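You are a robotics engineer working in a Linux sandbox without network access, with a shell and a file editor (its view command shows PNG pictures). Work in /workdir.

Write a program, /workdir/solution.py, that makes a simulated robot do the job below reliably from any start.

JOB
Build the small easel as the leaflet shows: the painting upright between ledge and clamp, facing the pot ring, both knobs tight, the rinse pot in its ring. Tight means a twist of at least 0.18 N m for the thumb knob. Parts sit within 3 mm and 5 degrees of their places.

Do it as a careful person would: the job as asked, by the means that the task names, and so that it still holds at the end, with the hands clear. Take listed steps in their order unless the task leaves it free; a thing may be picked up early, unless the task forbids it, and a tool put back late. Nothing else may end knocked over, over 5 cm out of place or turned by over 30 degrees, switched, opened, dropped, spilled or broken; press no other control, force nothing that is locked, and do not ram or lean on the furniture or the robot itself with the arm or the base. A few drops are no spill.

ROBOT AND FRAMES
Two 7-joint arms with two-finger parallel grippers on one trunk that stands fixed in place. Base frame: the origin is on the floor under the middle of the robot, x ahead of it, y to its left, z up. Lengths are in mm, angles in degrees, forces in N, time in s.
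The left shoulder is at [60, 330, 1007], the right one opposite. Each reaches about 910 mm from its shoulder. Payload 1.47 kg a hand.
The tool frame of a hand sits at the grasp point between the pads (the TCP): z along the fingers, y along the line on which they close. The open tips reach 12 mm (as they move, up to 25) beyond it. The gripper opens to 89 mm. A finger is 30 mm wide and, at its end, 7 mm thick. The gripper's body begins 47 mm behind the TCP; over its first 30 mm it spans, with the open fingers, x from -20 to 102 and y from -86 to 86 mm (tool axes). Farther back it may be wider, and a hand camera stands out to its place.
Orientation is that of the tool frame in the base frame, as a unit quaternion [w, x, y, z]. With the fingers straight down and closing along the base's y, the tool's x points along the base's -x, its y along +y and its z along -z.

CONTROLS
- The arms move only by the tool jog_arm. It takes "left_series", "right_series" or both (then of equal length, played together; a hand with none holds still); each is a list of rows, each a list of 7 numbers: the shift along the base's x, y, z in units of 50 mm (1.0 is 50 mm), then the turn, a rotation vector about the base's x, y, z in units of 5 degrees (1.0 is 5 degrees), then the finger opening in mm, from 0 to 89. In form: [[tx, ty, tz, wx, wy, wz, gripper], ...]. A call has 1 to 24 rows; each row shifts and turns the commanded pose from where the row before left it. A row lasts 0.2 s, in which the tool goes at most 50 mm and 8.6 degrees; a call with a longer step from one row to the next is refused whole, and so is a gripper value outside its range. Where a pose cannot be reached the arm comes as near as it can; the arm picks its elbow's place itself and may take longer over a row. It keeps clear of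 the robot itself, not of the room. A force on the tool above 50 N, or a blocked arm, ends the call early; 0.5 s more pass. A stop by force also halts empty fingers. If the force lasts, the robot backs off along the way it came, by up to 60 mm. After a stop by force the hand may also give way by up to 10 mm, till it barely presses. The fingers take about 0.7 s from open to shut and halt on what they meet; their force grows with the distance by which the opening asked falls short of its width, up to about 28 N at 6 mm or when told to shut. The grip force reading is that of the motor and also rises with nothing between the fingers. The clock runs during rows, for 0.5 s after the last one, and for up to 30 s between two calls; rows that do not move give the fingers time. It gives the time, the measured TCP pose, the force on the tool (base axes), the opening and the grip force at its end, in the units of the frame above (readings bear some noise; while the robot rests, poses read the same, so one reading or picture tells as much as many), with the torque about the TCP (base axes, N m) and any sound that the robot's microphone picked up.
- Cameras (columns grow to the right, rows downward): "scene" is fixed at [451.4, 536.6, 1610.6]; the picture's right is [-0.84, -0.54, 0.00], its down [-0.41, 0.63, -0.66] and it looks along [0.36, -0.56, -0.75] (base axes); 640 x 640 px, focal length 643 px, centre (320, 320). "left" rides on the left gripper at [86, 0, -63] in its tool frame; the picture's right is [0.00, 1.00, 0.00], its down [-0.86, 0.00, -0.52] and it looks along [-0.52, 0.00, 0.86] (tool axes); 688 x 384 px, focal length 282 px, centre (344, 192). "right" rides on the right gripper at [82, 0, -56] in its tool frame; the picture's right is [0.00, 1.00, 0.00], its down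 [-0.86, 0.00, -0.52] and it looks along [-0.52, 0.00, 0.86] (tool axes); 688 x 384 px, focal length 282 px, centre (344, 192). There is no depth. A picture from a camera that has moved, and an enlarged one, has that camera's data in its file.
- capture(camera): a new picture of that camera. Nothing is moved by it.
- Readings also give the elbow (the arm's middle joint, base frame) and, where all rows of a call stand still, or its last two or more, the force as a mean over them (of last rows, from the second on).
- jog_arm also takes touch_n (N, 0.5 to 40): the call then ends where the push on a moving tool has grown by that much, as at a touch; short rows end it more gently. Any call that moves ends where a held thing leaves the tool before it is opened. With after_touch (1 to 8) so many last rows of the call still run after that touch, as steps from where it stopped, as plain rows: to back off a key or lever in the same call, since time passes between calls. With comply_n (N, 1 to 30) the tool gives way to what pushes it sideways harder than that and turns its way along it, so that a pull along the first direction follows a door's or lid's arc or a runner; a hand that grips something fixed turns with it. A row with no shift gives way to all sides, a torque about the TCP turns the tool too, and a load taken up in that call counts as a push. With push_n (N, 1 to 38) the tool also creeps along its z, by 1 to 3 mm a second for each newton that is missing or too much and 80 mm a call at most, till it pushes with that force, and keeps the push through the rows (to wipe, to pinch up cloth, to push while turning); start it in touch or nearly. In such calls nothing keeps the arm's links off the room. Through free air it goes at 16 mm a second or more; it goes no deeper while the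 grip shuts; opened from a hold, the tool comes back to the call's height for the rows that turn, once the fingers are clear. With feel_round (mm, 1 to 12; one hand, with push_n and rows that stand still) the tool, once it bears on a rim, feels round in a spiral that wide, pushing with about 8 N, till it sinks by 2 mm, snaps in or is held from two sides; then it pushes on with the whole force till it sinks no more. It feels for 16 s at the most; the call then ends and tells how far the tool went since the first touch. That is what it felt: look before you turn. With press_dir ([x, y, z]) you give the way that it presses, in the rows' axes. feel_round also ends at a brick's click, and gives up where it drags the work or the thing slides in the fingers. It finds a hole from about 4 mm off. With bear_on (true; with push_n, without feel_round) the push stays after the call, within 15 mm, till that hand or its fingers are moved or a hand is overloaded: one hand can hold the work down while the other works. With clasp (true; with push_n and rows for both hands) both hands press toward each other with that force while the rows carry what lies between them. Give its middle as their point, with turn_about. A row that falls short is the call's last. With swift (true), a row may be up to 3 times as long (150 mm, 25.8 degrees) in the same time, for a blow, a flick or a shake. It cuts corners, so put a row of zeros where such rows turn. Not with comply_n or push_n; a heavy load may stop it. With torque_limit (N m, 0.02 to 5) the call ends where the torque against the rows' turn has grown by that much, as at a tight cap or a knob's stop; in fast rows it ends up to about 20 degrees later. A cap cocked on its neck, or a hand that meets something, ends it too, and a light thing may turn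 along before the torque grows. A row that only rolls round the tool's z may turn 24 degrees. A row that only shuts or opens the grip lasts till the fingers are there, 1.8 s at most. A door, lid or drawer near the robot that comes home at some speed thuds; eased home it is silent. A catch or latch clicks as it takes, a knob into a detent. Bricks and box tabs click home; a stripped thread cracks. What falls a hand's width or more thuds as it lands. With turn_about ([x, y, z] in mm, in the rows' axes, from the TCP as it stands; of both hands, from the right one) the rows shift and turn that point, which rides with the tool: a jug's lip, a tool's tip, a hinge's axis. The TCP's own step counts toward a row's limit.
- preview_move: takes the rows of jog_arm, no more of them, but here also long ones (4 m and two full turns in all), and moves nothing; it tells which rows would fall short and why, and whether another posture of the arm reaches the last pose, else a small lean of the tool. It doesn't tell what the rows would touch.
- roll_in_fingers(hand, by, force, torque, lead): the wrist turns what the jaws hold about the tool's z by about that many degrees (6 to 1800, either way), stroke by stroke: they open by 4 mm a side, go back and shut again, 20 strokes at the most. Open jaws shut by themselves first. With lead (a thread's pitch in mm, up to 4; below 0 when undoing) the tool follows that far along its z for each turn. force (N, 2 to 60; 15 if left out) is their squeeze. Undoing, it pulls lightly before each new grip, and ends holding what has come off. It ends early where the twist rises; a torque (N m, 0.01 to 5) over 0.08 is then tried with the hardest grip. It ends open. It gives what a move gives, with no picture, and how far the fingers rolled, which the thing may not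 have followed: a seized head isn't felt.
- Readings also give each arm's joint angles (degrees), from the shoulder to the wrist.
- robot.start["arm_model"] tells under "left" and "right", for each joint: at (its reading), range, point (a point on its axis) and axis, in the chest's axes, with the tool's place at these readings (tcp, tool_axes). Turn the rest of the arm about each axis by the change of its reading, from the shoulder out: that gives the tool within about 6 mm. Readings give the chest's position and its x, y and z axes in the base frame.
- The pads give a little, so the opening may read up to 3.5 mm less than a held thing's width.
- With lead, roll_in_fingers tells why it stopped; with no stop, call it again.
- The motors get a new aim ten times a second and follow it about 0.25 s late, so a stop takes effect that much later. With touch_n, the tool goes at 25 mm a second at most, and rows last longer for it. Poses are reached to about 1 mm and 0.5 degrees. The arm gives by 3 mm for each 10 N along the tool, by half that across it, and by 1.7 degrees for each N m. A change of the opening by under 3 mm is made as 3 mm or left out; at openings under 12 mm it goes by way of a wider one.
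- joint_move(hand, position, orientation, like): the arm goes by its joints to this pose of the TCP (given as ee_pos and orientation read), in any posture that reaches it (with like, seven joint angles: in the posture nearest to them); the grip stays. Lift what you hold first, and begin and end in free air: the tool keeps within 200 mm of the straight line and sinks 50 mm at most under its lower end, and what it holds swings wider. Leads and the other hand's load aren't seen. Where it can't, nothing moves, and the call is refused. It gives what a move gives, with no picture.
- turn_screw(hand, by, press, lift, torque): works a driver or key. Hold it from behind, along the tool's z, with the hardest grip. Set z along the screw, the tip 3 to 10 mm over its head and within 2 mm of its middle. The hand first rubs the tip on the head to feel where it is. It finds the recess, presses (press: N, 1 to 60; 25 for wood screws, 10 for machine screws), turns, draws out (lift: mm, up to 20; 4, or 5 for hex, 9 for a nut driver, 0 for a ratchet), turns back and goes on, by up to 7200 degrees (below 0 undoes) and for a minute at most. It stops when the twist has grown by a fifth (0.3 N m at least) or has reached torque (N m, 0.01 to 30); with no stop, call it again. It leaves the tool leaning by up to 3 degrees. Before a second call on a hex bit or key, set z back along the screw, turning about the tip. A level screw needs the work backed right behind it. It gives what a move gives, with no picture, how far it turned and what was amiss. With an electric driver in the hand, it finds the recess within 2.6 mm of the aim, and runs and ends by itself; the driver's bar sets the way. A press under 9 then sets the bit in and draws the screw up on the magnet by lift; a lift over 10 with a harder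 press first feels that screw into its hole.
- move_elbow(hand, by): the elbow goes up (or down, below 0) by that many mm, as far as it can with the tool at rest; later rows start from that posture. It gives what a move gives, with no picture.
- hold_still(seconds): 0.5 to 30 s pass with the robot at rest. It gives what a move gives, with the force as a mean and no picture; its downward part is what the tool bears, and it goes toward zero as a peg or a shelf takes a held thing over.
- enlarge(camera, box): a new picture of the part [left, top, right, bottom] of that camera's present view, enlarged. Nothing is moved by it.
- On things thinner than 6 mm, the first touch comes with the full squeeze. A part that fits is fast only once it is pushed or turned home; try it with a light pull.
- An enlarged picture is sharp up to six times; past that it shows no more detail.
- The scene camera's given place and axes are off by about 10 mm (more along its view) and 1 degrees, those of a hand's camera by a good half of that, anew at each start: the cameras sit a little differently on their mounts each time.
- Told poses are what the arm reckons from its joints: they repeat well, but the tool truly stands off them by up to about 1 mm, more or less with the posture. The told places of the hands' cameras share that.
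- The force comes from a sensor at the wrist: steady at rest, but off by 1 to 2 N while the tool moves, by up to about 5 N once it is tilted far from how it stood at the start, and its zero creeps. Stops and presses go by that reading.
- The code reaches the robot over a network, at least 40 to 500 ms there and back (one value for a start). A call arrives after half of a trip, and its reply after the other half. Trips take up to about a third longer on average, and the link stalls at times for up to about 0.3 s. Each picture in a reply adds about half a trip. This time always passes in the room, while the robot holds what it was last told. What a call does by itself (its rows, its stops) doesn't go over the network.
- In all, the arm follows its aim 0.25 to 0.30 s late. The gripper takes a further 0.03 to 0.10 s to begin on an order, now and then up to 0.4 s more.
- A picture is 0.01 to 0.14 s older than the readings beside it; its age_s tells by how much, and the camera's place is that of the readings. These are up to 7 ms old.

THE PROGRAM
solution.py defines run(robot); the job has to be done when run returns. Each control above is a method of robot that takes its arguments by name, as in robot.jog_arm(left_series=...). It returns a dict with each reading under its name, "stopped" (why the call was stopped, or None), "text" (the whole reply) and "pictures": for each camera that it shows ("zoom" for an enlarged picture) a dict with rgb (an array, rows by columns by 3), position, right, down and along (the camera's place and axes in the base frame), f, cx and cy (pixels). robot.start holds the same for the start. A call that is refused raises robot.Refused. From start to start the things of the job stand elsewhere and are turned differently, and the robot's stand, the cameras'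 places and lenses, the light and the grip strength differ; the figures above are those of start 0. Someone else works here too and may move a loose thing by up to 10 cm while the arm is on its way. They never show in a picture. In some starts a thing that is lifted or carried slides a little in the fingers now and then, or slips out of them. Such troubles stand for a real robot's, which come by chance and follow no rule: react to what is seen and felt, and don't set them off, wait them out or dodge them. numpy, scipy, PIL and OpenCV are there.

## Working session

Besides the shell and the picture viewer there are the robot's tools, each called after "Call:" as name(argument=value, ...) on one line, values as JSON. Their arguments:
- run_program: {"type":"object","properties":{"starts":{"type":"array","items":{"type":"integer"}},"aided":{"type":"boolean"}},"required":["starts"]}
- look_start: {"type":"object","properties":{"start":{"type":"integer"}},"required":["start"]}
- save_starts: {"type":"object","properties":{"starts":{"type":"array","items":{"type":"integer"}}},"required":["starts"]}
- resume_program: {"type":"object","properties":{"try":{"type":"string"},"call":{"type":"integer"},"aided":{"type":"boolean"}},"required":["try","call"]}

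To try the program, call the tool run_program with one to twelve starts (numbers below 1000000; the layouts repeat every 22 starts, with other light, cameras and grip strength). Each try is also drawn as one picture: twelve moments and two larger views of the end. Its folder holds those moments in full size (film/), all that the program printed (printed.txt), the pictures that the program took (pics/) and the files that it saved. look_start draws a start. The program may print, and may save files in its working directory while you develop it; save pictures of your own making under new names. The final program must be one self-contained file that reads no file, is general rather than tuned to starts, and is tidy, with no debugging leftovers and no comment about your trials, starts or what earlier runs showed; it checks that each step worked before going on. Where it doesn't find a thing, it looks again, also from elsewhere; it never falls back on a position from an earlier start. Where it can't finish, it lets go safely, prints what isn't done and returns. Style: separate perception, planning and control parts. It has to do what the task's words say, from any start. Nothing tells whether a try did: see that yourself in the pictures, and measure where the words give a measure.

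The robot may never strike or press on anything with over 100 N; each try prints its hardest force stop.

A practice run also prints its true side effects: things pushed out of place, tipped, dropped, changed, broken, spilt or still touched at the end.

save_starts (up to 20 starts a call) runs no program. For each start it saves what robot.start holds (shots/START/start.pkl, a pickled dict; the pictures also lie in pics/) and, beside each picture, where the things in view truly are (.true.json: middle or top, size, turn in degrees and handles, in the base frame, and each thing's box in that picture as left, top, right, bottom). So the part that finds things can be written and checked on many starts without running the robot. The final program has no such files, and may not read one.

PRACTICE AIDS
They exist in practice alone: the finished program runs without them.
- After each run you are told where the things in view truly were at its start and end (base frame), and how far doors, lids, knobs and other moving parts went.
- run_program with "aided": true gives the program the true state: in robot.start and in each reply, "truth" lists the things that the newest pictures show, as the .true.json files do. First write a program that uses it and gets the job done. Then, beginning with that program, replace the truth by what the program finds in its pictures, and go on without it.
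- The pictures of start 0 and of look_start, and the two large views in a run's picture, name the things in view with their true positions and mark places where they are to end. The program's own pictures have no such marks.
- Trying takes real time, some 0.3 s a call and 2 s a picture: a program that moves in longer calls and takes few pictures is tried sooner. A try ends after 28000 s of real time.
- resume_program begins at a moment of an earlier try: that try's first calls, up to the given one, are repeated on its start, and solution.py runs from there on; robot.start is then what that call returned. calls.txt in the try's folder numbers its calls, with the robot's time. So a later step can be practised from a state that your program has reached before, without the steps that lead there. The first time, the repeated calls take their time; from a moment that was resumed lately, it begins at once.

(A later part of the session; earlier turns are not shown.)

```bash
cd /workdir/dev; ls; wc -l src/*; cat build.sh
```

```text
build.sh
dbg.py
e1.py
e2.py
e3.py
e4.py
f1.py
f2.py
fake.py
g1.py
g2.py
h0.py
k0.py
k1.py
lib0.py
m1.py
m2.py
m3.py
mount0.npy
mount0b.npy
o_survey.py
off.py
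p1.py
p2.py
p3.py
rp.py
s1.py
sheet.py
sol.py
src
src_014
st.pkl
t1.py
t10.py
t2.py
t3.py
t4.py
t5.py
t6.py
t7.py
t8.py
t9.py
v1.py
v10.py
v2.py
v3.py
v4.py
v5.py
v6.py
v7.py
v8.py
v9.py
vis0.py
x1.py
x2.py
   166 src/00_head.py
   288 src/10_parts.py
   159 src/20_robot.py
    56 src/25_world.py
   223 src/30_perception.py
   221 src/32_search.py
   320 src/40_planning.py
   183 src/45_ways.py
   125 src/50_control.py
   278 src/60_eyes.py
   309 src/70_job.py
  2328 total
#!/bin/bash
# usage: build.sh [extra files appended]  -> ../solution.py and ./sol.py (importable, no extras)
cd /workdir/dev; cat src/*.py > sol.py; cat src/*.py "$@" > ../solution.py; python3 -m py_compile ../solution.py && wc -l ../solution.py
```

```bash
cd /workdir/dev; cat src/00_head.py src/10_parts.py src/20_robot.py
```

```text
"""Builds the small easel: masts, spacers, ledge, painting, clamp, head rail, knobs, rinse pot.

Sections: geometry and part models, robot model, perception, planning, control, the job.
Lengths are in mm, angles in degrees, and a pose is a 4 x 4 matrix in the robot's base frame.
"""
import itertools
from collections import namedtuple

import cv2
import numpy as np
from scipy.sparse.csgraph import dijkstra
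from scipy.spatial.transform import Rotation


class Trouble(Exception):
    """A step did not go as planned; it may be tried again."""


# ======================================================================================
# Geometry
# ======================================================================================
X, Y, Z = np.eye(3)
norm = np.linalg.norm


def unit(v):
    v = np.asarray(v, float)
    return v / np.maximum(norm(v, axis=-1, keepdims=True), 1e-12)


def pose(p=(0, 0, 0), R=np.eye(3)):
    T = np.eye(4)
    T[:3, :3], T[:3, 3] = R, p
    return T


def shift(x=0., y=0., z=0.):
    return pose((x, y, z))


def twist(v):
    """Pose from a shift and a rotation vector."""
    return pose(v[:3], Rotation.from_rotvec(np.radians(v[3:6])).as_matrix())


def turn(axis, angle):
    return twist(np.r_[0, 0, 0, unit(axis) * angle])


def inv(T):
    return pose(-T[:3, :3].T @ T[:3, 3], T[:3, :3].T)


def apply(T, points):
    return np.asarray(points, float) @ T[:3, :3].T + T[:3, 3]


def frame(p, y, z):
    """Pose at p with the given z axis and its y axis as near to y as can be."""
    z = unit(z)
    x = unit(np.cross(y, z))
    return pose(p, np.array([x, np.cross(z, x), z]).T)


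def step_between(A, B):
    """Shift and rotation vector, in base axes, that lead from pose A to pose B."""
    spin = Rotation.from_matrix(B[:3, :3] @ A[:3, :3].T).as_rotvec()
    return np.r_[B[:3, 3] - A[:3, 3], np.degrees(spin)]


def apart(A, B):
    """Distance and angle between two poses."""
    d = step_between(A, B)
    return norm(d[:3]), norm(d[3:])


def blend(A, B, t):
    d = step_between(A, B) * t
    return pose(A[:3, 3] + d[:3], twist(d)[:3, :3] @ A[:3, :3])


def heading(angle):
    return np.array([np.cos(np.radians(angle)), np.sin(np.radians(angle)), 0.])


def yaw_of(v):
    return np.degrees(np.arctan2(v[1], v[0]))


def box(lo, hi, T=np.eye(4)):
    """A box as its middle pose and half sizes."""
    lo, hi = np.asarray(lo, float), np.asarray(hi, float)
    return T @ pose((lo + hi) / 2), np.abs(hi - lo) / 2


def box_distances(points, boxes):
    """Signed distances of points (..., 3) from each of the boxes: (..., boxes)."""
    R = np.concatenate([T[:3, :3] for T, _ in boxes], axis=1)
    offset = np.concatenate([T[:3, 3] @ T[:3, :3] for T, _ in boxes])
    d = np.abs(points @ R - offset) - np.concatenate([half for _, half in boxes])
    a, b, c = d[..., 0::3], d[..., 1::3], d[..., 2::3]
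    outside = np.sqrt(np.maximum(a, 0) ** 2 + np.maximum(b, 0) ** 2 + np.maximum(c, 0) ** 2)
    return outside + np.minimum(np.maximum(np.maximum(a, b), c), 0)


def hidden(points, eye, boxes, balls=()):
    """Which of the points (n, 3) have a box or a ball between themselves and the eye."""
    rays = eye - points
    covered = np.zeros(len(points), bool)
    if len(boxes):
        R = np.concatenate([T[:3, :3] for T, _ in boxes], axis=1)
        start = points @ R - np.concatenate([T[:3, 3] @ T[:3, :3] for T, _ in boxes])
        half, pace = np.concatenate([half for _, half in boxes]) - .4, rays @ R + 1e-9
        ends = np.array([(-half - start) / pace, (half - start) / pace])
        ends = ends.reshape(2, len(points), len(boxes), 3)
        enters, leaves = ends.min(0).max(-1), ends.max(0).min(-1)
        covered |= (np.maximum(enters, 0) < np.minimum(leaves, 1)).any(1)
    if len(balls):
        to_ball, away = balls[:, :3] - eye, -unit(rays)
        along = away @ to_ball.T
        covered |= (((to_ball ** 2).sum(1) - along ** 2 < balls[:, 3] ** 2) & (along > 0)
                    & (along < norm(rays, axis=1)[:, None])).any(1)
    return covered


def fill_with_balls(boxes, largest=14.):
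    """Balls (x, y, z, radius) that roughly fill the boxes."""
    balls = []
    for T, half in boxes:
        r = np.clip(half.min(), 4., largest)
        spans = [np.linspace(-max(h - r, 0), max(h - r, 0), int(np.ceil(max(h - r, 0) / r)) + 1)
                 for h in half]
        centres = apply(T, list(itertools.product(*spans)))
        balls.append(np.c_[centres, np.full(len(centres), r)])
    return np.concatenate(balls)


def carried(T, balls):
    """Balls moved by one pose or by a stack of poses."""
    centres = balls[:, :3] @ np.swapaxes(T[..., :3, :3], -1, -2) + T[..., None, :3, 3]
    return np.concatenate([centres, np.broadcast_to(balls[:, 3:], centres.shape[:-1] + (1,))], -1)


def moved(T, v):
    """Poses (..., 4, 4) shifted by vectors (..., 3) in base axes."""
    T = T + np.zeros(np.shape(v)[:-1] + (4, 4))
    T[..., :3, 3] += v
    return T


def clearance(balls, boxes):
    """The least gap between balls (..., n, 4) and the boxes."""
    centres = balls[..., :3].reshape(-1, 3)
    lo, hi = centres.min(0), centres.max(0)
    near = [(T, half) for T, half in boxes
            if norm(np.clip(T[:3, 3], lo, hi) - T[:3, 3]) < norm(half) + 150] or boxes[:1]
    return (box_distances(balls[..., :3], near).min(-1) - balls[..., 3]).min(-1)


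def gap_between(balls, others):
    """The least gap between balls (..., n, 4) and other balls (m, 4)."""
    a, b = balls[..., :3], others[:, :3]
    square = (a * a).sum(-1)[..., None] - 2 * a @ b.T + (b * b).sum(-1)
    return (np.sqrt(np.maximum(square, 0)) - balls[..., 3:] - others[:, 3]).min((-1, -2))


# ======================================================================================
# Part models
# ======================================================================================
TABLE_Z = 740.
MAST_X = 55.            # the masts stand this far to either side of the easel's middle
MAST_WOOD, MAST_TIP = 239., 261.                # from a mast's foot to its shoulder and stud's tip
HEIGHTS = dict(spacer=34., ledge=60., painting=74., clamp=198., rail=239., knob=253.)   # likewise
MAST_FRAME = shift(0, 23, 54) @ turn(X, -10)    # top of the socket block; z along the masts
MAST_PLAY = .9          # a mast sags back by this angle in its socket
RING = shift(70, -56, 16)                       # floor of the pot ring
RING_GRIPS = [(axis, 57, [apply(RING, (0, 0, 8))]) for axis in (X, Y)]
PLATE, STAND_FOOT = 16., 8.                     # heights above the table
LEAFLET_LEAN = 30.
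# Lit faces against the table's colour: mean and spread of log brightness, red/green, blue/green.
PAINTS = dict(table=((-.03, 0, 0), (.22, .07, .11)), light=((.25, -.03, .04), (.13, .06, .09)),
              dark=((-.75, .27, -.2), (.33, .1, .17)), black=((-1.2, .06, .12), (.5, .11, .12)),
              green=((-.6, -.9, .17), (.3, .28, .12)), white=((.3, -.17, .25), (.33, .08, .12)),
              red=((-1.2, 1.5, -.3), (.7, .6, .5)), linen=((-.4, -.08, .15), (.5, .1, .14)),
              brass=((0, -.05, -.4), (.5, .12, .7)))
UPRIGHT_PAINTS = ("red", "linen")       # the painting's front and back; they are seen in the shade


class Shape:
    """A rigid part in its own frame: boxes that bound it, and samples of its edges and faces.

    An edge sample is a row of: point, tangent, the normals of the two faces that meet there, and
    for the outline of a drum its signed radius. A face sample is: point, normal, paint.
    """

    def __init__(self):
        self.boxes = []         # bound the part
        self.solids = []        # lie within it, and so hide its own edges
        self.edges = np.zeros((0, 13))
        self.skin = np.zeros((0, 7))
        self.grips = []         # closing axis, width, points that the pads may be set on
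        self.same = [np.eye(4)]     # turns that leave the part as it is

    def add_edge(self, a, b, n1, n2, spacing=6., radius=0.):
        a, b = np.asarray(a, float), np.asarray(b, float)
        n = int(np.clip(norm(b - a) / spacing, 2, 24))
        points = a + np.outer((np.arange(n) + 1) / (n + 1), b - a)
        rest = np.tile(np.r_[unit(b - a), unit(n1), unit(n2), radius], (n, 1))
        self.edges = np.vstack([self.edges, np.c_[points, rest]])

    def add_skin(self, points, normal, paint):
        rows = [np.r_[point, normal, list(PAINTS).index(paint)] for point in points]
        self.skin = np.vstack([self.skin, rows])

    def add_box(self, lo, hi, paint, T=np.eye(4), spacing=6., skip=lambda middle: False):
        self.boxes.append(box(lo, hi, T))
        self.solids.append(self.boxes[-1])
        ends = np.array([lo, hi], float)
        for k, i, j in ((0, 1, 2), (1, 2, 0), (2, 0, 1)):
            for si, sj in itertools.product((0, 1), repeat=2):
                a = ends.copy()
                a[:, i], a[:, j] = ends[si, i], ends[sj, j]
                if not skip(a.mean(0)):
                    self.add_edge(*apply(T, a), T[:3, i] * (2 * si - 1), T[:3, j] * (2 * sj - 1),
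                                  spacing)
        counts = np.round((ends[1] - ends[0]) / (5 * spacing)).astype(int)
        for k, side in itertools.product(range(3), (0, 1)):
            spans = [np.linspace(a, b, 2 * n + 1)[1::2] for a, b, n in zip(*ends, counts)]
            spans[k] = [ends[side, k]]
            if paint and all(len(span) for span in spans):
                self.add_skin(apply(T, list(itertools.product(*spans))), T[:3, k] * (2 * side - 1),
                              paint)

    def add_rectangle(self, middle, width, depth, up=1, T=np.eye(4), spacing=3.5):
        """The rim of a hole, or a label, in a face that looks up or down."""
        corners = apply(T, np.add(middle, np.array(
            [[-1, -1, 0], [1, -1, 0], [1, 1, 0], [-1, 1, 0]]) * [width / 2, depth / 2, 0]))
        for k in range(4):
            self.add_edge(corners[k - 1], corners[k], T[:3, 2] * up, T[:3, 2] * up, spacing)

    def add_circle(self, middle, radius, up=1, outer=False, n=24):
        for angle in np.arange(n) * 360 / n:
            d = heading(angle)
            row = np.r_[middle + radius * d, np.cross(Z, d), Z * up, d if outer else Z * up, 0]
            self.edges = np.vstack([self.edges, row])

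    def add_drum(self, radius, bottom, top, paint, rims=(-1, 1), spacing=3.):
        self.boxes.append(box((-radius, -radius, bottom), (radius, radius, top)))
        self.solids.append(box(*np.array([[-1, -1, 0], [1, 1, 0]]) * radius * .7
                               + [Z * bottom, Z * top]))
        for side in (-1, 1):
            self.add_edge(Z * bottom, Z * top, 0 * Z, 0 * Z, spacing, side * radius)
            if side in rims:
                self.add_circle(Z * (top if side > 0 else bottom), radius, side, True,
                                int(np.clip(2 * radius, 8, 32)))
        for d in [heading(angle) for angle in range(0, 360, 45)] if paint else []:
            self.add_skin([radius * d + Z * (bottom + top) / 2], d, paint)

    def finish(self, *turns):
        """Completes the shape; the turns are the ways it lies on a table, the usual one first."""
        corners = np.concatenate([apply(T, half * list(itertools.product((-1, 1), repeat=3)))
                                  for T, half in self.boxes])
        self.middle = (corners.min(0) + corners.max(0)) / 2
        self.radius = norm(corners - self.middle, axis=1).max()
        self.rests = []
        for T in (turns or (np.eye(4),)):
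            middle = apply(T, self.middle)
            self.rests.append(shift(-middle[0], -middle[1], -apply(T, corners)[:, 2].min()) @ T)
        self.balls = fill_with_balls(self.boxes)
        return self

    def rest_like(self, T):
        """The number of the way of lying that is nearest to the pose T."""
        return int(np.argmax([max((T @ S)[2, :3] @ rest[2, :3] for S in self.same)
                              for rest in self.rests]))


def flat(T):
    """The pose on the table that is nearest to T."""
    return shift(*T[:2, 3], TABLE_Z) @ turn(Z, yaw_of(T[:, 0]))


def spins(n):
    return [turn(Z, 360 * k / n) for k in range(n)]


def base_shape():
    s = Shape()
    s.add_box((-119.6, -92.1, 0), (119.6, 92.1, 15), None, spacing=10, skip=lambda m: m[2] < 10)
    s.add_box((-85, -20, -33), (85, 20, 0), "light", MAST_FRAME, skip=lambda m: m[2] < -30)
    for side in (-1, 1):
        s.add_rectangle((side * MAST_X, 0, 0), 16.5, 16.5, T=MAST_FRAME)
    s.add_rectangle((-50, -56, 16.3), 90.5, 30.5, spacing=6)
    for radius in (25.6, 29):
        s.add_circle(apply(RING, (0, 0, 12)), radius)
    s.boxes.append(box((-29, -29, 0), (29, 29, 12), RING))
    s.add_skin([(x, y, 16) for x in (-107, -55, 15, 108) for y in (-82, -22, 80)], Z, "dark")
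    s.add_skin([(x, -47, 16) for x in (-80, -60, -40, -20)], Z, "white")
    s.grips = [(MAST_FRAME[:3, 1], 40, [apply(MAST_FRAME, (x, 0, -12)) for x in (0, -25, 25)])]
    return s.finish()


def mast_shape():
    s = Shape()
    s.add_box((-8, -8, 6), (8, 8, MAST_WOOD - 6), "light", spacing=5,
              skip=lambda m: abs(m[2] - MAST_WOOD / 2) > 9)
    for T in spins(4):
        side, beside = T[:3, 0], T[:3, 1]
        for z, up in ((0, -1), (MAST_WOOD, 1)):
            end, slope = 6 * side + z * Z, side + Z * up / 3
            s.add_edge(end - 6 * beside, end + 6 * beside, Z * up, slope, spacing=2)
            s.add_edge(end + 6 * beside, end + 2 * side + 8 * beside - 6 * up * Z,
                       slope, beside + Z * up / 3)
    s.solids.append(box((-6, -6, 0), (6, 6, MAST_WOOD)))
    s.boxes = [box((-8, -8, 0), (8, 8, MAST_WOOD))]
    s.add_drum(2.9, MAST_WOOD, MAST_TIP, None, rims=(1,), spacing=1.5)
    s.grips = [(axis, 16, [Z * z for z in (130, 110, 90, 150)]) for axis in (X, Y)]
    s.same = spins(4)
    return s.finish(turn(Y, 90))


def spacer_shape():
    s = Shape()
    s.add_box((-13.9, -13.9, 0), (13.9, 13.9, 26), "black", spacing=3)
    s.add_rectangle((0, 0, 26), 17.6, 17.6)
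    s.add_rectangle((0, 0, 0), 17.6, 17.6, -1)
    s.grips = [(axis, 28, [Z * 13]) for axis in (X, Y)]
    s.same = spins(4) + [T @ shift(z=26) @ turn(X, 180) for T in spins(4)]
    return s.finish(np.eye(4), turn(X, 90))


def ledge_shape():
    s = Shape()
    s.add_box((-110, -34, 0), (110, 18, 14), "light", skip=lambda m: m[1] < -33 and m[2] > 13)
    s.add_box((-110, -34, 14), (110, -29.5, 21), None, skip=lambda m: m[2] < 15)
    for side, (z, up) in itertools.product((-1, 1), ((0, -1), (14, 1))):
        s.add_rectangle((side * MAST_X, 0, z), 18, 18, up, spacing=2.5)
    s.grips = [(Y, 52, [np.array([x, -8, 7]) for x in (0, -40, 40, -80, 80, -92, 92)])]
    return s.finish(np.eye(4), turn(X, 180), turn(X, 90), turn(X, -90))


def clamp_shape():
    s = Shape()
    s.add_box((-80, -32.7, 0), (80, 17.8, 20), "green", skip=lambda m: m[2] < 1 and abs(m[0]) > 70)
    for side in (-1, 1):
        s.add_rectangle((side * MAST_X, 0, 20), 18, 18, spacing=2.5)
        s.add_rectangle((side * MAST_X, 0, 6), 18, 18, -1, spacing=2.5)
        s.add_edge((side * 80, -28.7, 6), (side * 80, 13.8, 6), X * side, -Z)
    for y, side in ((-28.7, 1), (13.8, -1)):
        s.add_edge((-80, y, 0), (80, y, 0), Y * side, -Z)
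    s.solids = [box((-80, -32.7, 6), (80, 17.8, 20)), box((-80, -32.7, 0), (80, -28.7, 6)),
                box((-80, 13.8, 0), (80, 17.8, 6))]
    s.grips = [(Y, 51, [np.array([x, -7.5, 12]) for x in (0, -20, 20)])]
    return s.finish(np.eye(4), turn(X, 180), turn(X, 90), turn(X, -90))


def rail_shape():
    s = Shape()
    s.add_box((-80, -13, 0), (80, 13, 14), "dark", spacing=5)
    for side, (z, up) in itertools.product((-1, 1), ((0, -1), (14, 1))):
        s.add_circle(np.array([side * MAST_X, 0, z]), 5, up, n=10)
    points = [np.array([x, 0, 7]) for x in (0, -20, 20)]
    s.grips = [(Y, 26, points), (Z, 14, points)]
    s.same = spins(2) + [T @ shift(z=14) @ turn(X, 180) for T in spins(2)]
    return s.finish(np.eye(4), turn(X, 90))


def painting_shape(thickness=17.):
    s, half = Shape(), thickness / 2
    s.add_box((-90, -half, 0), (90, half, 130), None)
    s.add_skin([(x, 0, 130) for x in range(-80, 81, 20)], Z, "white")
    for side in (-1, 1):
        s.add_skin([(side * 90, 0, z) for z in (30, 70, 110)], X * side, "white")
    for side, paint in ((-1, "red"), (1, "linen")):
        s.add_skin([(x, side * half, z) for x in range(-45, 46, 18) for z in (114, 124)], Y * side, paint)
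    s.grips = [(Y, 17, [np.array([x, 0, 118]) for x in (0, -25, 25, -50, 50, -72, 72)])]
    return s.finish(np.eye(4), turn(X, -90), turn(X, 90))


def stand_shape():
    s = Shape()
    s.add_box((-60, -35, 0), (60, 35, 8), "dark")
    for side in (-1, 1):
        s.add_box((-60, min(side * 9.5, side * 21), 8), (60, max(side * 9.5, side * 21), 40), "dark",
                  skip=lambda m: m[2] < 9)
    s.same = spins(2)
    return s.finish()


def knob_shape():
    s = Shape()
    s.add_drum(14.4, 5, 18, "black")
    s.add_drum(9, 0, 5, None, rims=(-1,))
    s.add_circle(0 * Z, 3, -1, n=6)
    round_about = np.array([heading(angle) for angle in range(0, 360, 45)])
    s.add_skin(np.vstack([10 * round_about, 5 * round_about[::2]]) + Z * 18, Z, "black")
    s.add_skin(12 * round_about + Z * 5, -Z, "black")
    s.add_skin(6 * round_about[::2], -Z, "brass")
    s.grips = [(heading(a), 29, [Z * 12]) for a in np.arange(0, 180, 22.5)]
    s.same = spins(16)
    return s.finish(np.eye(4), turn(X, 180), turn(X, 90))


def pot_shape():
    s = Shape()
    s.add_drum(23.5, 2, 50, "white", spacing=5)
    s.boxes = [box((-23.5, -23.5, 0), (23.5, 23.5, 50))]
    s.add_circle(Z * 50, 20.5)
    round_about = np.array([heading(angle) for angle in range(0, 360, 30)])
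    s.add_skin(np.vstack([22 * round_about, 15 * round_about[::2]]) + Z * 50, Z, "white")
    s.add_skin(15 * round_about, -Z, "white")
    s.grips = [(heading(a), 47, [Z * 36]) for a in np.arange(0, 180, 22.5)]
    s.same = spins(16)
    return s.finish(np.eye(4), turn(X, 180), turn(X, 90))


def leaflet_shape():
    s = Shape()
    board = turn(X, -LEAFLET_LEAN)
    s.add_box((-210, 0, 0), (210, 2, 302), None, board, spacing=15, skip=lambda m: m[1] > .5)
    s.add_skin(apply(board, [(x, 0, z) for x in range(-180, 181, 45) for z in (30, 130, 230, 280)]),
               -board[:3, 1], "white")
    s.boxes.append(box((-210, 0, 70), (210, 40, 302), board))
    return s.finish()


SHAPES = dict(base=base_shape(), mast=mast_shape(), spacer=spacer_shape(), ledge=ledge_shape(),
              painting=painting_shape(), stand=stand_shape(), clamp=clamp_shape(),
              rail=rail_shape(), knob=knob_shape(), pot=pot_shape(), leaflet=leaflet_shape())
SQUEEZED_PAINTING = painting_shape(11.)     # the canvas gives in the grip
KIT = (["clamp", "ledge", "painting"], ["mast", "mast", "rail", "pot"],
       ["spacer", "spacer", "knob", "knob"])    # from the easiest to find to the hardest


class Thing:
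    """One part and where it is believed to be."""

    def __init__(self, kind, T):
        self.kind, self.shape, self.T = kind, SHAPES[kind], T
        self.place = None       # the number of its seat, once it is mounted

    @property
    def mounted(self):
        return self.place is not None

    @property
    def middle(self):
        return apply(self.T, self.shape.middle)

    def boxes(self, T=None):
        T = self.T if T is None else T
        return [(T @ B, half) for B, half in self.shape.boxes]


# ======================================================================================
# Robot model: kinematics and the room that an arm takes up
# ======================================================================================
HANDS = ("left", "right")
OTHER = dict(left="right", right="left")
JOINT_LOW = np.array([-175, -116, -175, -3, -175, -95, -175.])
JOINT_HIGH = np.array([175, 118, 175, 181, 175, 178, 175.])
EASY_LOW = np.array([-100, -60, -90, 40, -150, -70, -150.])      # postures that are preferred
EASY_HIGH = np.array([100, 85, 90, 145, 150, 105, 150.])
LINKS = np.array([[0, 0, 0], [0, 0, 293], [52.5, 0, 0], [-77.5, 0, 342.5], [0, 0, 0],
                  [-76, 0, 97], [0, 0, 149.8]])
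LINK_BALLS = np.array([     # joint, place in its frame, radius; the links bow to one side
    [1, 0, 0, 0, 70], [1, 0, 30, 100, 70], [1, 0, 0, 215, 68], [3, 0, -15, 0, 66], [3, 0, 75, 0, 54],
    [3, -25, 85, 55, 42], [3, -55, 65, 115, 42], [3, -77, -5, 105, 52], [3, -77, 10, 160, 52],
    [4, 0, 0, -135, 52], [4, 0, 50, -90, 38], [4, 0, 70, -45, 34], [4, 0, 50, 0, 50],
    [5, 0, -22, 0, 54], [5, -60, 0, 0, 52]])
TOOL_AXES = np.diag([-1., -1, 1])
FULL_GAP = 89.


def about(axis, radians):
    """Rotation matrices about the y (1) or z (2) axis."""
    i, j = (axis + 1) % 3, (axis + 2) % 3
    R = np.zeros(np.shape(radians) + (3, 3))
    R[..., i, i] = R[..., j, j] = np.cos(radians)
    R[..., j, i] = np.sin(radians)
    R[..., i, j] = -R[..., j, i]
    R[..., axis, axis] = 1
    return R


def finger_tip(gap):
    """How far the finger tips reach beyond the TCP at this opening."""
    return np.sqrt(55. ** 2 - (gap / 2 - 9) ** 2) - 30


def finger_boxes(gap):
    tip, y = finger_tip(gap), gap / 2
    return [box((-x, side * y0, z0), (x, side * y1, z1)) for side in (-1, 1)
            for x, y0, y1, z0, z1 in ((16, y, y + 7, tip - 42, tip),
                                      (10, y + 7, y + 14, tip - 42, tip - 9),
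                                      (16, y + 2, y + 24, -55, tip - 40),
                                      (8, y + 20, max(y + 44, 60), -85, tip - 50))]


class Arm:
    """One arm with its hand and camera: its model and its last known state."""

    def __init__(self, name, model, chest, lens):
        self.name = name
        self.shoulder = np.add(chest, model["point"][0])
        self.sense = np.sign(model["axis"][0][2])    # the arms are mirror images
        self.told_lens = lens       # camera pose in the tool frame, as told
        self.lens_error = np.eye(4)
        self.q = self.T = self.force = None
        self.gap = FULL_GAP
        self.held = self.in_hand = self.held_gap = None     # a thing, its pose in the tool frame

    @property
    def lens(self):
        return self.told_lens @ self.lens_error

    def lost_hold(self):
        """Whether the fingers have shut past the width of what they held."""
        return self.held is not None and self.gap < self.held_gap - 4

    def forward(self, q):
        """Tool poses, and the joints' points and frames, for joint angles (..., 7)."""
        q = np.radians(q)
        R, p = np.eye(3), np.broadcast_to(self.shoulder, q.shape[:-1] + (3,))
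        points, frames = [], []
        for j in range(7):
            R = R @ (about(1, q[..., j]) if j % 2 else about(2, self.sense * q[..., j]))
            points.append(p)
            frames.append(R)
            p = p + R @ LINKS[j]
        T = np.zeros(q.shape[:-1] + (4, 4))
        T[..., :3, :3], T[..., :3, 3], T[..., 3, 3] = R @ TOOL_AXES, p, 1
        return T, np.stack(points, -2), np.stack(frames, -3)

    def inverse(self, T):
        """Postures that reach the tool pose T, one set for each angle of the last joint."""
        q7 = np.radians(np.arange(-170, 171, 2.5))
        R6 = T[:3, :3] @ TOOL_AXES @ about(2, -self.sense * q7)
        reach = T[:3, 3] - R6 @ (LINKS[5] + LINKS[6]) - self.shoulder
        upper, fore = LINKS[1] + LINKS[2], LINKS[3]
        bend = ((reach ** 2).sum(1) - upper @ upper - fore @ fore) / (2 * norm(upper) * norm(fore))
        ok = np.abs(bend) < 1
        q7, R6, reach = q7[ok], R6[ok], reach[ok]
        q4 = np.arccos(bend[ok]) + np.arctan2(upper[0], upper[2]) - np.arctan2(fore[0], fore[2])
        in6 = np.einsum("nij,ni->nj", R6, reach)
        lean = (about(1, -q4) @ upper + fore)[:, 2] / np.hypot(in6[:, 0], in6[:, 2])
        found = []
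        for wrist, shoulder in itertools.product((1, -1), repeat=2):
            q6 = np.arctan2(-in6[:, 0], in6[:, 2]) + wrist * np.arccos(np.clip(lean, -1, 1))
            R5 = R6 @ about(1, -q6)
            in5 = np.einsum("nij,ni->nj", R5, reach)
            q5 = np.arctan2(in5[:, 1], -in5[:, 0])
            R3 = R5 @ about(2, -q5) @ about(1, -q4)
            q1 = np.arctan2(shoulder * R3[:, 1, 2], shoulder * R3[:, 0, 2])
            q2 = shoulder * np.arccos(np.clip(R3[:, 2, 2], -1, 1))
            q3 = np.arctan2(shoulder * R3[:, 2, 1], -shoulder * R3[:, 2, 0])
            s = self.sense
            q = np.degrees(np.stack([s * q1, q2, s * q3, q4, s * q5, q6, q7], 1))
            q[:, 5] = (q[:, 5] + 180) % 360 - 180
            found.append(q[(np.abs(lean) <= 1) & ((q > JOINT_LOW) & (q < JOINT_HIGH)).all(1)])
        return np.concatenate(found)

    def follow(self, q, goal, rounds=4):
        """Moves postures (n, 7) by the least change to a nearby pose; also tells which arrive."""
        for k in range(rounds + 1):
            T, points, frames = self.forward(q)
            D = goal[:3, :3] @ T[:, :3, :3].transpose(0, 2, 1)
            spin = (D - D.transpose(0, 2, 1))[:, (2, 0, 1), (1, 2, 0)] / 2
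            error = np.c_[(goal[:3, 3] - T[:, :3, 3]) / 300, spin]
            if k == rounds:
                return q, norm(error, axis=1) < .004
            axes = np.stack([frames[:, j, :, 1] if j % 2 else self.sense * frames[:, j, :, 2]
                             for j in range(7)], 1)
            J = np.concatenate([np.cross(axes, T[:, None, :3, 3] - points) / 300, axes], 2)
            gain = np.linalg.solve(J.transpose(0, 2, 1) @ J + 1e-3 * np.eye(6), error[..., None])
            q = q + np.degrees(J @ gain)[..., 0]

    def hand_balls(self, gap):
        """Balls (x, y, z, radius) that cover the hand, in the tool frame."""
        tip, y = finger_tip(gap), gap / 2
        balls = []
        for s in (-1, 1):
            balls += [(x, s * (y + 3.5), tip - z, 3.5)
                      for x in (-12.5, -4, 4, 12.5) for z in (3.5, 12, 22, 34)]
            balls += [(x, s * (y + 8), tip - z, 6) for x in (-5, 5) for z in (15, 26)]
            balls += [(0, s * (y + 14), tip - 46, 16), (0, s * (y + 28), tip - 62, 14),
                      (0, s * max(y + 30, 46), -68, 13), (0, s * 26, -70, 25),
                      (0, s * 20, -98, 31), (0, s * 12, -130, 39), (0, s * 12, -168, 42)]
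            balls += [(13 * s, v, -57, 10) for v in (-40, -20, 0, 20, 40)]
            balls += [(-42, 7 * s, z, 14) for z in (-94, -112)]
        camera = apply(self.lens, (0, 0, -20))
        balls += [(*camera, 22), (0, 0, -205, 46), (0, 0, -240, 52)]
        balls += [(*(camera + t * (np.array([35, 0, -125]) - camera)), 9) for t in (.4, .6, .8)]
        return np.array(balls, float)

    def link_balls(self, q):
        """Balls (..., n, 4) that cover the arm from the shoulder to the wrist."""
        _, points, frames = self.forward(q)
        joint, offset = LINK_BALLS[:, 0].astype(int), LINK_BALLS[:, 1:4] * [1, -self.sense, 1]
        centres = points[..., joint, :] + (frames[..., joint, :, :] @ offset[..., None])[..., 0]
        radii = np.broadcast_to(LINK_BALLS[:, 4:], centres.shape[:-1] + (1,))
        return np.concatenate([centres, radii], -1)

    def load_balls(self):
        """The hand and what it holds, in the tool frame."""
        hand = self.hand_balls(self.gap)
        return np.vstack([hand, carried(self.in_hand, self.held.shape.balls)]) if self.held else hand

    def balls(self):
        """The arm, its hand and what it holds, where they now are."""
        return np.vstack([self.link_balls(self.q), carried(self.T, self.load_balls())])
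```

```bash
cd /workdir/dev; cat src/25_world.py src/30_perception.py
```

```text
class World:
    """What the program believes about the arms, the table and the things on it."""

    def __init__(self, arms):
        self.arms = arms
        self.things = []
        self.table_edge = 480.
        self.unseen = [box((470, -700, TABLE_Z), (1500, 600, TABLE_Z + 150)),
                       box((790, -700, TABLE_Z), (1500, 600, TABLE_Z + 300))]
        self.lens_errors = {camera: np.eye(4) for camera in HANDS + ("scene",)}
        self.table_colours = {}

    def all(self, kind):
        return [thing for thing in self.things if thing.kind == kind]

    def one(self, kind):
        return self.all(kind)[0]

    def seated(self, kind, number):
        return next((thing for thing in self.all(kind) if thing.place == number), None)

    def standing(self, without=()):
        """The things that no hand holds."""
        held = [arm.held for arm in self.arms.values()]
        return [thing for thing in self.things if thing not in held and thing not in without]

    def missing(self):
        """The kinds of the kit's parts that are not found, in the kit's groups."""
        groups = [[kind for k, kind in enumerate(kinds) if kinds[:k + 1].count(kind) > len(self.all(kind))]
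                  for kinds in KIT]
        return [kinds for kinds in groups if kinds]

    def boxes(self, without=()):
        """Boxes round all that a hand has to keep off."""
        table = box((self.table_edge - 15, -1000, TABLE_Z - 300), (1500, 1000, TABLE_Z))
        trunk = box((-250, -420, 0), (150, 420, 980))
        bounds = [box((-250, -1000, 0), (1500, -670, 2000)), box((400, 650, 0), (1500, 1000, 1100))]
        things = [b for thing in self.standing(without) for b in thing.boxes()]
        return [table, trunk] + bounds + self.unseen + things

    def solids(self, without=()):
        """Boxes that can hide a thing from a camera."""
        return [(thing.T @ B, half) for thing in self.things if thing not in without
                for B, half in thing.shape.solids]

    def robot_screens(self, camera):
        """Boxes and balls for the parts of the robot that can block a camera's view."""
        boxes, balls = [], []
        for arm in self.arms.values():
            boxes += [(arm.T @ B, half + 1) for B, half in finger_boxes(arm.gap)]
            body = arm.hand_balls(arm.gap)
            body = body[(body[:, 2] < -50) & ((body[:, 0] < 30) | (arm.name != camera))]
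            balls += [carried(arm.T, body), arm.link_balls(arm.q) + [0, 0, 0, 12]]
        return boxes, np.vstack(balls)


# ======================================================================================
# Perception: part models are matched to the edges and colours in the pictures
# ======================================================================================
class Freedom:
    """An unknown small shift and turn, with the size that each of its six parts may have."""

    def __init__(self, *sizes):
        self.sizes, self.x = np.maximum(sizes, 1e-3), np.zeros(6)


class Posed:
    """A pose that rides on freedoms; each acts in the axes of the frame given with it."""

    def __init__(self, T, *links):
        self.first, self.links = T, list(links)

    @property
    def T(self):
        T = self.first
        for freedom, F in self.links:
            T = F @ twist(freedom.x) @ inv(F) @ T
        return T


class Model(Posed):
    """A thing whose pose is being fitted."""

    def __init__(self, thing, *links):
        super().__init__(thing.T, *links)
        self.thing, self.shape = thing, thing.shape


def on_table(thing, shift_size, turn_size):
    """A model that may slide and turn on the table."""
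    return Model(thing, (Freedom(shift_size, shift_size, .3, .2, .2, turn_size), pose(thing.middle)))


def camera_pose(picture):
    u, _, vt = np.linalg.svd(np.array([picture["right"], picture["down"], picture["along"]]).T)
    return pose(picture["position"], u @ vt)


class View(Posed):
    """A picture, its camera's pose, and what of the robot was in the way."""

    def __init__(self, picture, camera, world):
        self.camera, self.told = camera, camera_pose(picture)
        super().__init__(self.told @ world.lens_errors[camera])
        self.rgb = np.asarray(picture["rgb"], np.float32)
        self.size = np.array(self.rgb.shape[1::-1])
        self.f, self.centre = picture["f"], np.array([picture["cx"], picture["cy"]]) - .5
        self.image = cv2.GaussianBlur(np.sqrt(self.rgb + 8), (0, 0), .8)
        self.boxes, self.balls = world.robot_screens(camera)
        self.table_colour = world.table_colours.get(camera)
        self.depth = max(self.told[2, 3] - TABLE_Z, 200)    # of what is looked at
        self.maps = {}

    def project(self, points):
        """Pixels of points in the base frame, and their depths."""
        T = self.T
        local = (points - T[:3, 3]) @ T[:3, :3]
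        depth = np.maximum(local[..., 2], 1.)
        return local[..., :2] / depth[..., None] * self.f + self.centre, depth

    def shows(self, points, border=3):
        pixels, depth = self.project(points)
        return (depth > 20) & ((pixels > border) & (pixels < self.size - 1 - border)).all(-1)

    def read(self, maps, layer, pixels):
        u, v = np.moveaxis(np.clip(pixels + .5, 0, self.size - 1).astype(int), -1, 0)
        return maps[layer, v, u]

    def measure_table(self):
        """The table's colour in this picture, or None if it shows too little of it."""
        points = np.mgrid[500:900:8, -550:450:8, TABLE_Z:TABLE_Z + 1].reshape(3, -1).T
        points = points[self.shows(points)]
        points = points[~hidden(points, self.T[:3, 3], self.boxes, self.balls)]
        if len(points) < 900:
            return None
        colours = self.read(self.rgb[None], 0, self.project(points)[0])
        level = colours.sum(1)
        return np.median(colours[level > np.percentile(level, 25)], 0)

    def tints(self):
        ratio = np.log((cv2.GaussianBlur(self.rgb, (0, 0), 1.2) / self.table_colour) + .06) - .06
        return ratio @ np.array([[1 / 3, 1, 0], [1 / 3, -1, -1], [1 / 3, 0, 1]], np.float32)

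    def paint_maps(self):
        """For each paint, how well each pixel goes with it."""
        if "paint" not in self.maps:
            tints = self.tints()
            misfit = np.array([(((tints - mean) / spread) ** 2).sum(-1)
                               for mean, spread in PAINTS.values()], np.float32)
            likely = (1 + misfit / 6) ** -3
            likely /= likely[:-2].max(0) + .01      # linen and brass rule no other paint out
            self.maps["paint"] = np.minimum(likely, 1).astype(np.float16)
        return self.maps["paint"]

    def edge_maps(self, slack):
        """For eight directions, how strong (0 to 255) an edge lies within `slack` of each pixel."""
        if "edges" not in self.maps:
            gx, gy = (cv2.Sobel(self.image, cv2.CV_32F, k, 1 - k, scale=1 / 8) for k in (1, 0))
            xx, xy, yy = (gx * gx).sum(-1), (gx * gy).sum(-1), (gy * gy).sum(-1)
            strength = np.clip((np.sqrt(xx + yy) - .06) / .25, 0, 1)
            across = np.arctan2(2 * xy, xx - yy)
            self.maps["edges"] = [(255 * strength * np.maximum(0, -np.cos(across - k * np.pi / 4)) ** 2)
                                  .astype(np.uint8) for k in range(8)]
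        slack = min((1, 2, 3, 5, 8, 13), key=lambda size: abs(size - slack))
        if slack not in self.maps:
            disc = cv2.getStructuringElement(cv2.MORPH_ELLIPSE, (slack // 2 * 2 + 1,) * 2)
            self.maps[slack] = np.array([cv2.GaussianBlur(cv2.dilate(m, disc), (0, 0), slack / 2)
                                         for m in self.maps["edges"]])
        return self.maps[slack]

    def is_free(self, pixels):
        """Which pixels lie in the picture and are not taken up by the robot."""
        if "free" not in self.maps:
            v, u = np.mgrid[2:self.size[1]:4, 2:self.size[0]:4]
            rays = np.c_[(np.c_[u.ravel(), v.ravel()] - self.centre) / self.f, np.ones(u.size)]
            T = self.T
            far = T[:3, 3] + unit(rays) @ T[:3, :3].T * self.depth
            free = ~hidden(far, T[:3, 3], self.boxes, self.balls).reshape(u.shape)
            free = cv2.erode(free.astype(np.uint8), np.ones((3, 3), np.uint8))
            free = cv2.resize(free, tuple(self.size), interpolation=cv2.INTER_NEAREST) > 0
            self.maps["free"] = np.pad(free[2:-2, 2:-2], 2)[None]
        return self.read(self.maps["free"], 0, pixels)


def outline(edges, T, eye):
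    """Edge samples for poses (..., 4, 4): their points and tangents, and which face the eye."""
    R = np.swapaxes(T[..., :3, :3], -1, -2)
    to_eye = unit(((eye - T[..., None, :3, 3]) @ T[..., :3, :3]) - edges[:, :3])
    facing = np.maximum((edges[:, 6:9] * to_eye).sum(-1), (edges[:, 9:12] * to_eye).sum(-1)) > .12
    points = edges[:, :3] + edges[:, 12:] * unit(to_eye[..., (1, 0, 2)] * [-1, 1, 0])
    return points @ R + T[..., None, :3, 3], edges[:, 3:6] @ R, facing | (edges[:, 12] != 0)


def solids_of(shape, T):
    return [(T @ B, half) for B, half in shape.solids]


def in_sight(view, shape, T, screens):
    """Which edge samples of a shape at the pose T the view shows."""
    eye = view.T[:3, 3]
    points, _, seen = outline(shape.edges, T, eye)
    seen &= view.shows(points)
    seen[seen] = ~hidden(points[seen], eye, view.boxes + screens + solids_of(shape, T), view.balls)
    return seen


def find_edges(view, points, tangents, reach):
    """Looks across each sample for an edge within `reach` mm.

    Gives the direction looked in, how many pixels off the edge lies, and how clear it is.
    """
    pixels, depth = view.project(points)
    along = unit(view.project(points + tangents)[0] - pixels)
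    across = along[:, ::-1] * [-1, 1]
    span = np.clip(reach * view.f / depth, 2, 40)[:, None]
    steps = np.arange(-int(span.max()) - 2, int(span.max()) + 2.1, .5)
    profile = 0
    for k in (-2, 0, 2):
        at = pixels[:, None] + across[:, None] * steps[:, None] + k * along[:, None]
        profile += cv2.remap(view.image, at.astype(np.float32), None, cv2.INTER_LINEAR,
                             borderMode=cv2.BORDER_REPLICATE) / 3
    slope, steps = norm(profile[:, 2:] - profile[:, :-2], axis=2), steps[1:-1]
    inner = slope[:, 1:-1]
    peaks = (inner >= slope[:, :-2]) & (inner > slope[:, 2:]) & (np.abs(steps[1:-1]) <= span)
    merit = peaks * np.minimum(inner, 1.2) * np.exp(-.85 * (steps[1:-1] / span) ** 2)
    k, row = merit.argmax(1) + 1, np.arange(len(points))
    a, b, c = slope[row, k - 1], slope[row, k], slope[row, k + 1]
    off = steps[k] + np.clip(.25 * (a - c) / np.minimum(a - 2 * b + c, -1e-6), -.5, .5)
    return across, off, np.clip((b - .12) / .3, 0, 1) * (merit.max(1) > 0)


def fit(views, models, screens=(), reaches=(4, 2.5, 1.5, 1, .8)):
    """Adjusts the freedoms of views and models till the models' edges lie on the pictures' edges.

    Each model gets `seen`, the number of its samples in sight, and `support`, the share of them
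    that have an edge; each freedom gets `doubt`, what is left of its sizes.
    """
    freedoms = list({id(f): f for item in [*views, *models] for f, _ in item.links}.values())
    column = {id(f): slice(6 * k, 6 * k + 6) for k, f in enumerate(freedoms)}
    stiffness = np.concatenate([f.sizes for f in freedoms]) ** -2.
    for reach in reaches:
        poses, rows = [model.T for model in models], []
        for model, T in zip(models, poses):
            others = list(screens) + [b for m, P in zip(models, poses) if m is not model
                                      for b in solids_of(m.shape, P)]
            model.seen = model.support = 0
            for view in views:
                seen, C = in_sight(view, model.shape, T, others), view.T
                if not seen.any():
                    continue
                points, tangents, _ = outline(model.shape.edges[seen], T, C[:3, 3])
                across, off, clear = find_edges(view, points, tangents, reach)
                pixels, depth = view.project(points)
                pull = np.c_[across, -(across * (pixels - view.centre)).sum(1) / view.f] @ C[:3, :3].T
                scale = depth / view.f      # mm to a pixel
                J = np.zeros((len(points), len(stiffness)))
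                for sign, links in ((1, model.links), (-1, view.links)):
                    for freedom, F in links:
                        lever = np.radians(np.cross(points - F[:3, 3], pull))
                        J[:, column[id(freedom)]] += sign * np.c_[pull @ F[:3, :3], lever @ F[:3, :3]]
                noise = np.hypot(.25, .4 * scale)
                rows.append(np.c_[J, off * scale, clear, noise])
                model.seen += len(points)
                model.support += (clear * (np.abs(off * scale) < 2.2 * noise)).sum()
            model.support /= max(model.seen, 1)
        if not rows:
            rows = [np.ones((1, len(stiffness) + 3)) * np.r_[0 * stiffness, 0, 0, 1]]
        rows = np.concatenate(rows)
        J, (off, clear, noise) = rows[:, :-3], rows[:, -3:].T
        x, step = np.concatenate([f.x for f in freedoms]), np.zeros(len(stiffness))
        for _ in range(6):
            width = np.maximum(noise, reach / 4)
            weight = clear / (1 + ((off - J @ step) / width) ** 2) / (6 * noise ** 2)
            information = J.T @ (J * weight[:, None]) + np.diag(stiffness)
            step = np.linalg.solve(information, J.T @ (weight * off) - stiffness * x)
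        doubt = np.sqrt(np.diag(np.linalg.inv(information)))
        for freedom in freedoms:
            freedom.x = freedom.x + step[column[id(freedom)]]
            freedom.doubt = doubt[column[id(freedom)]]
```

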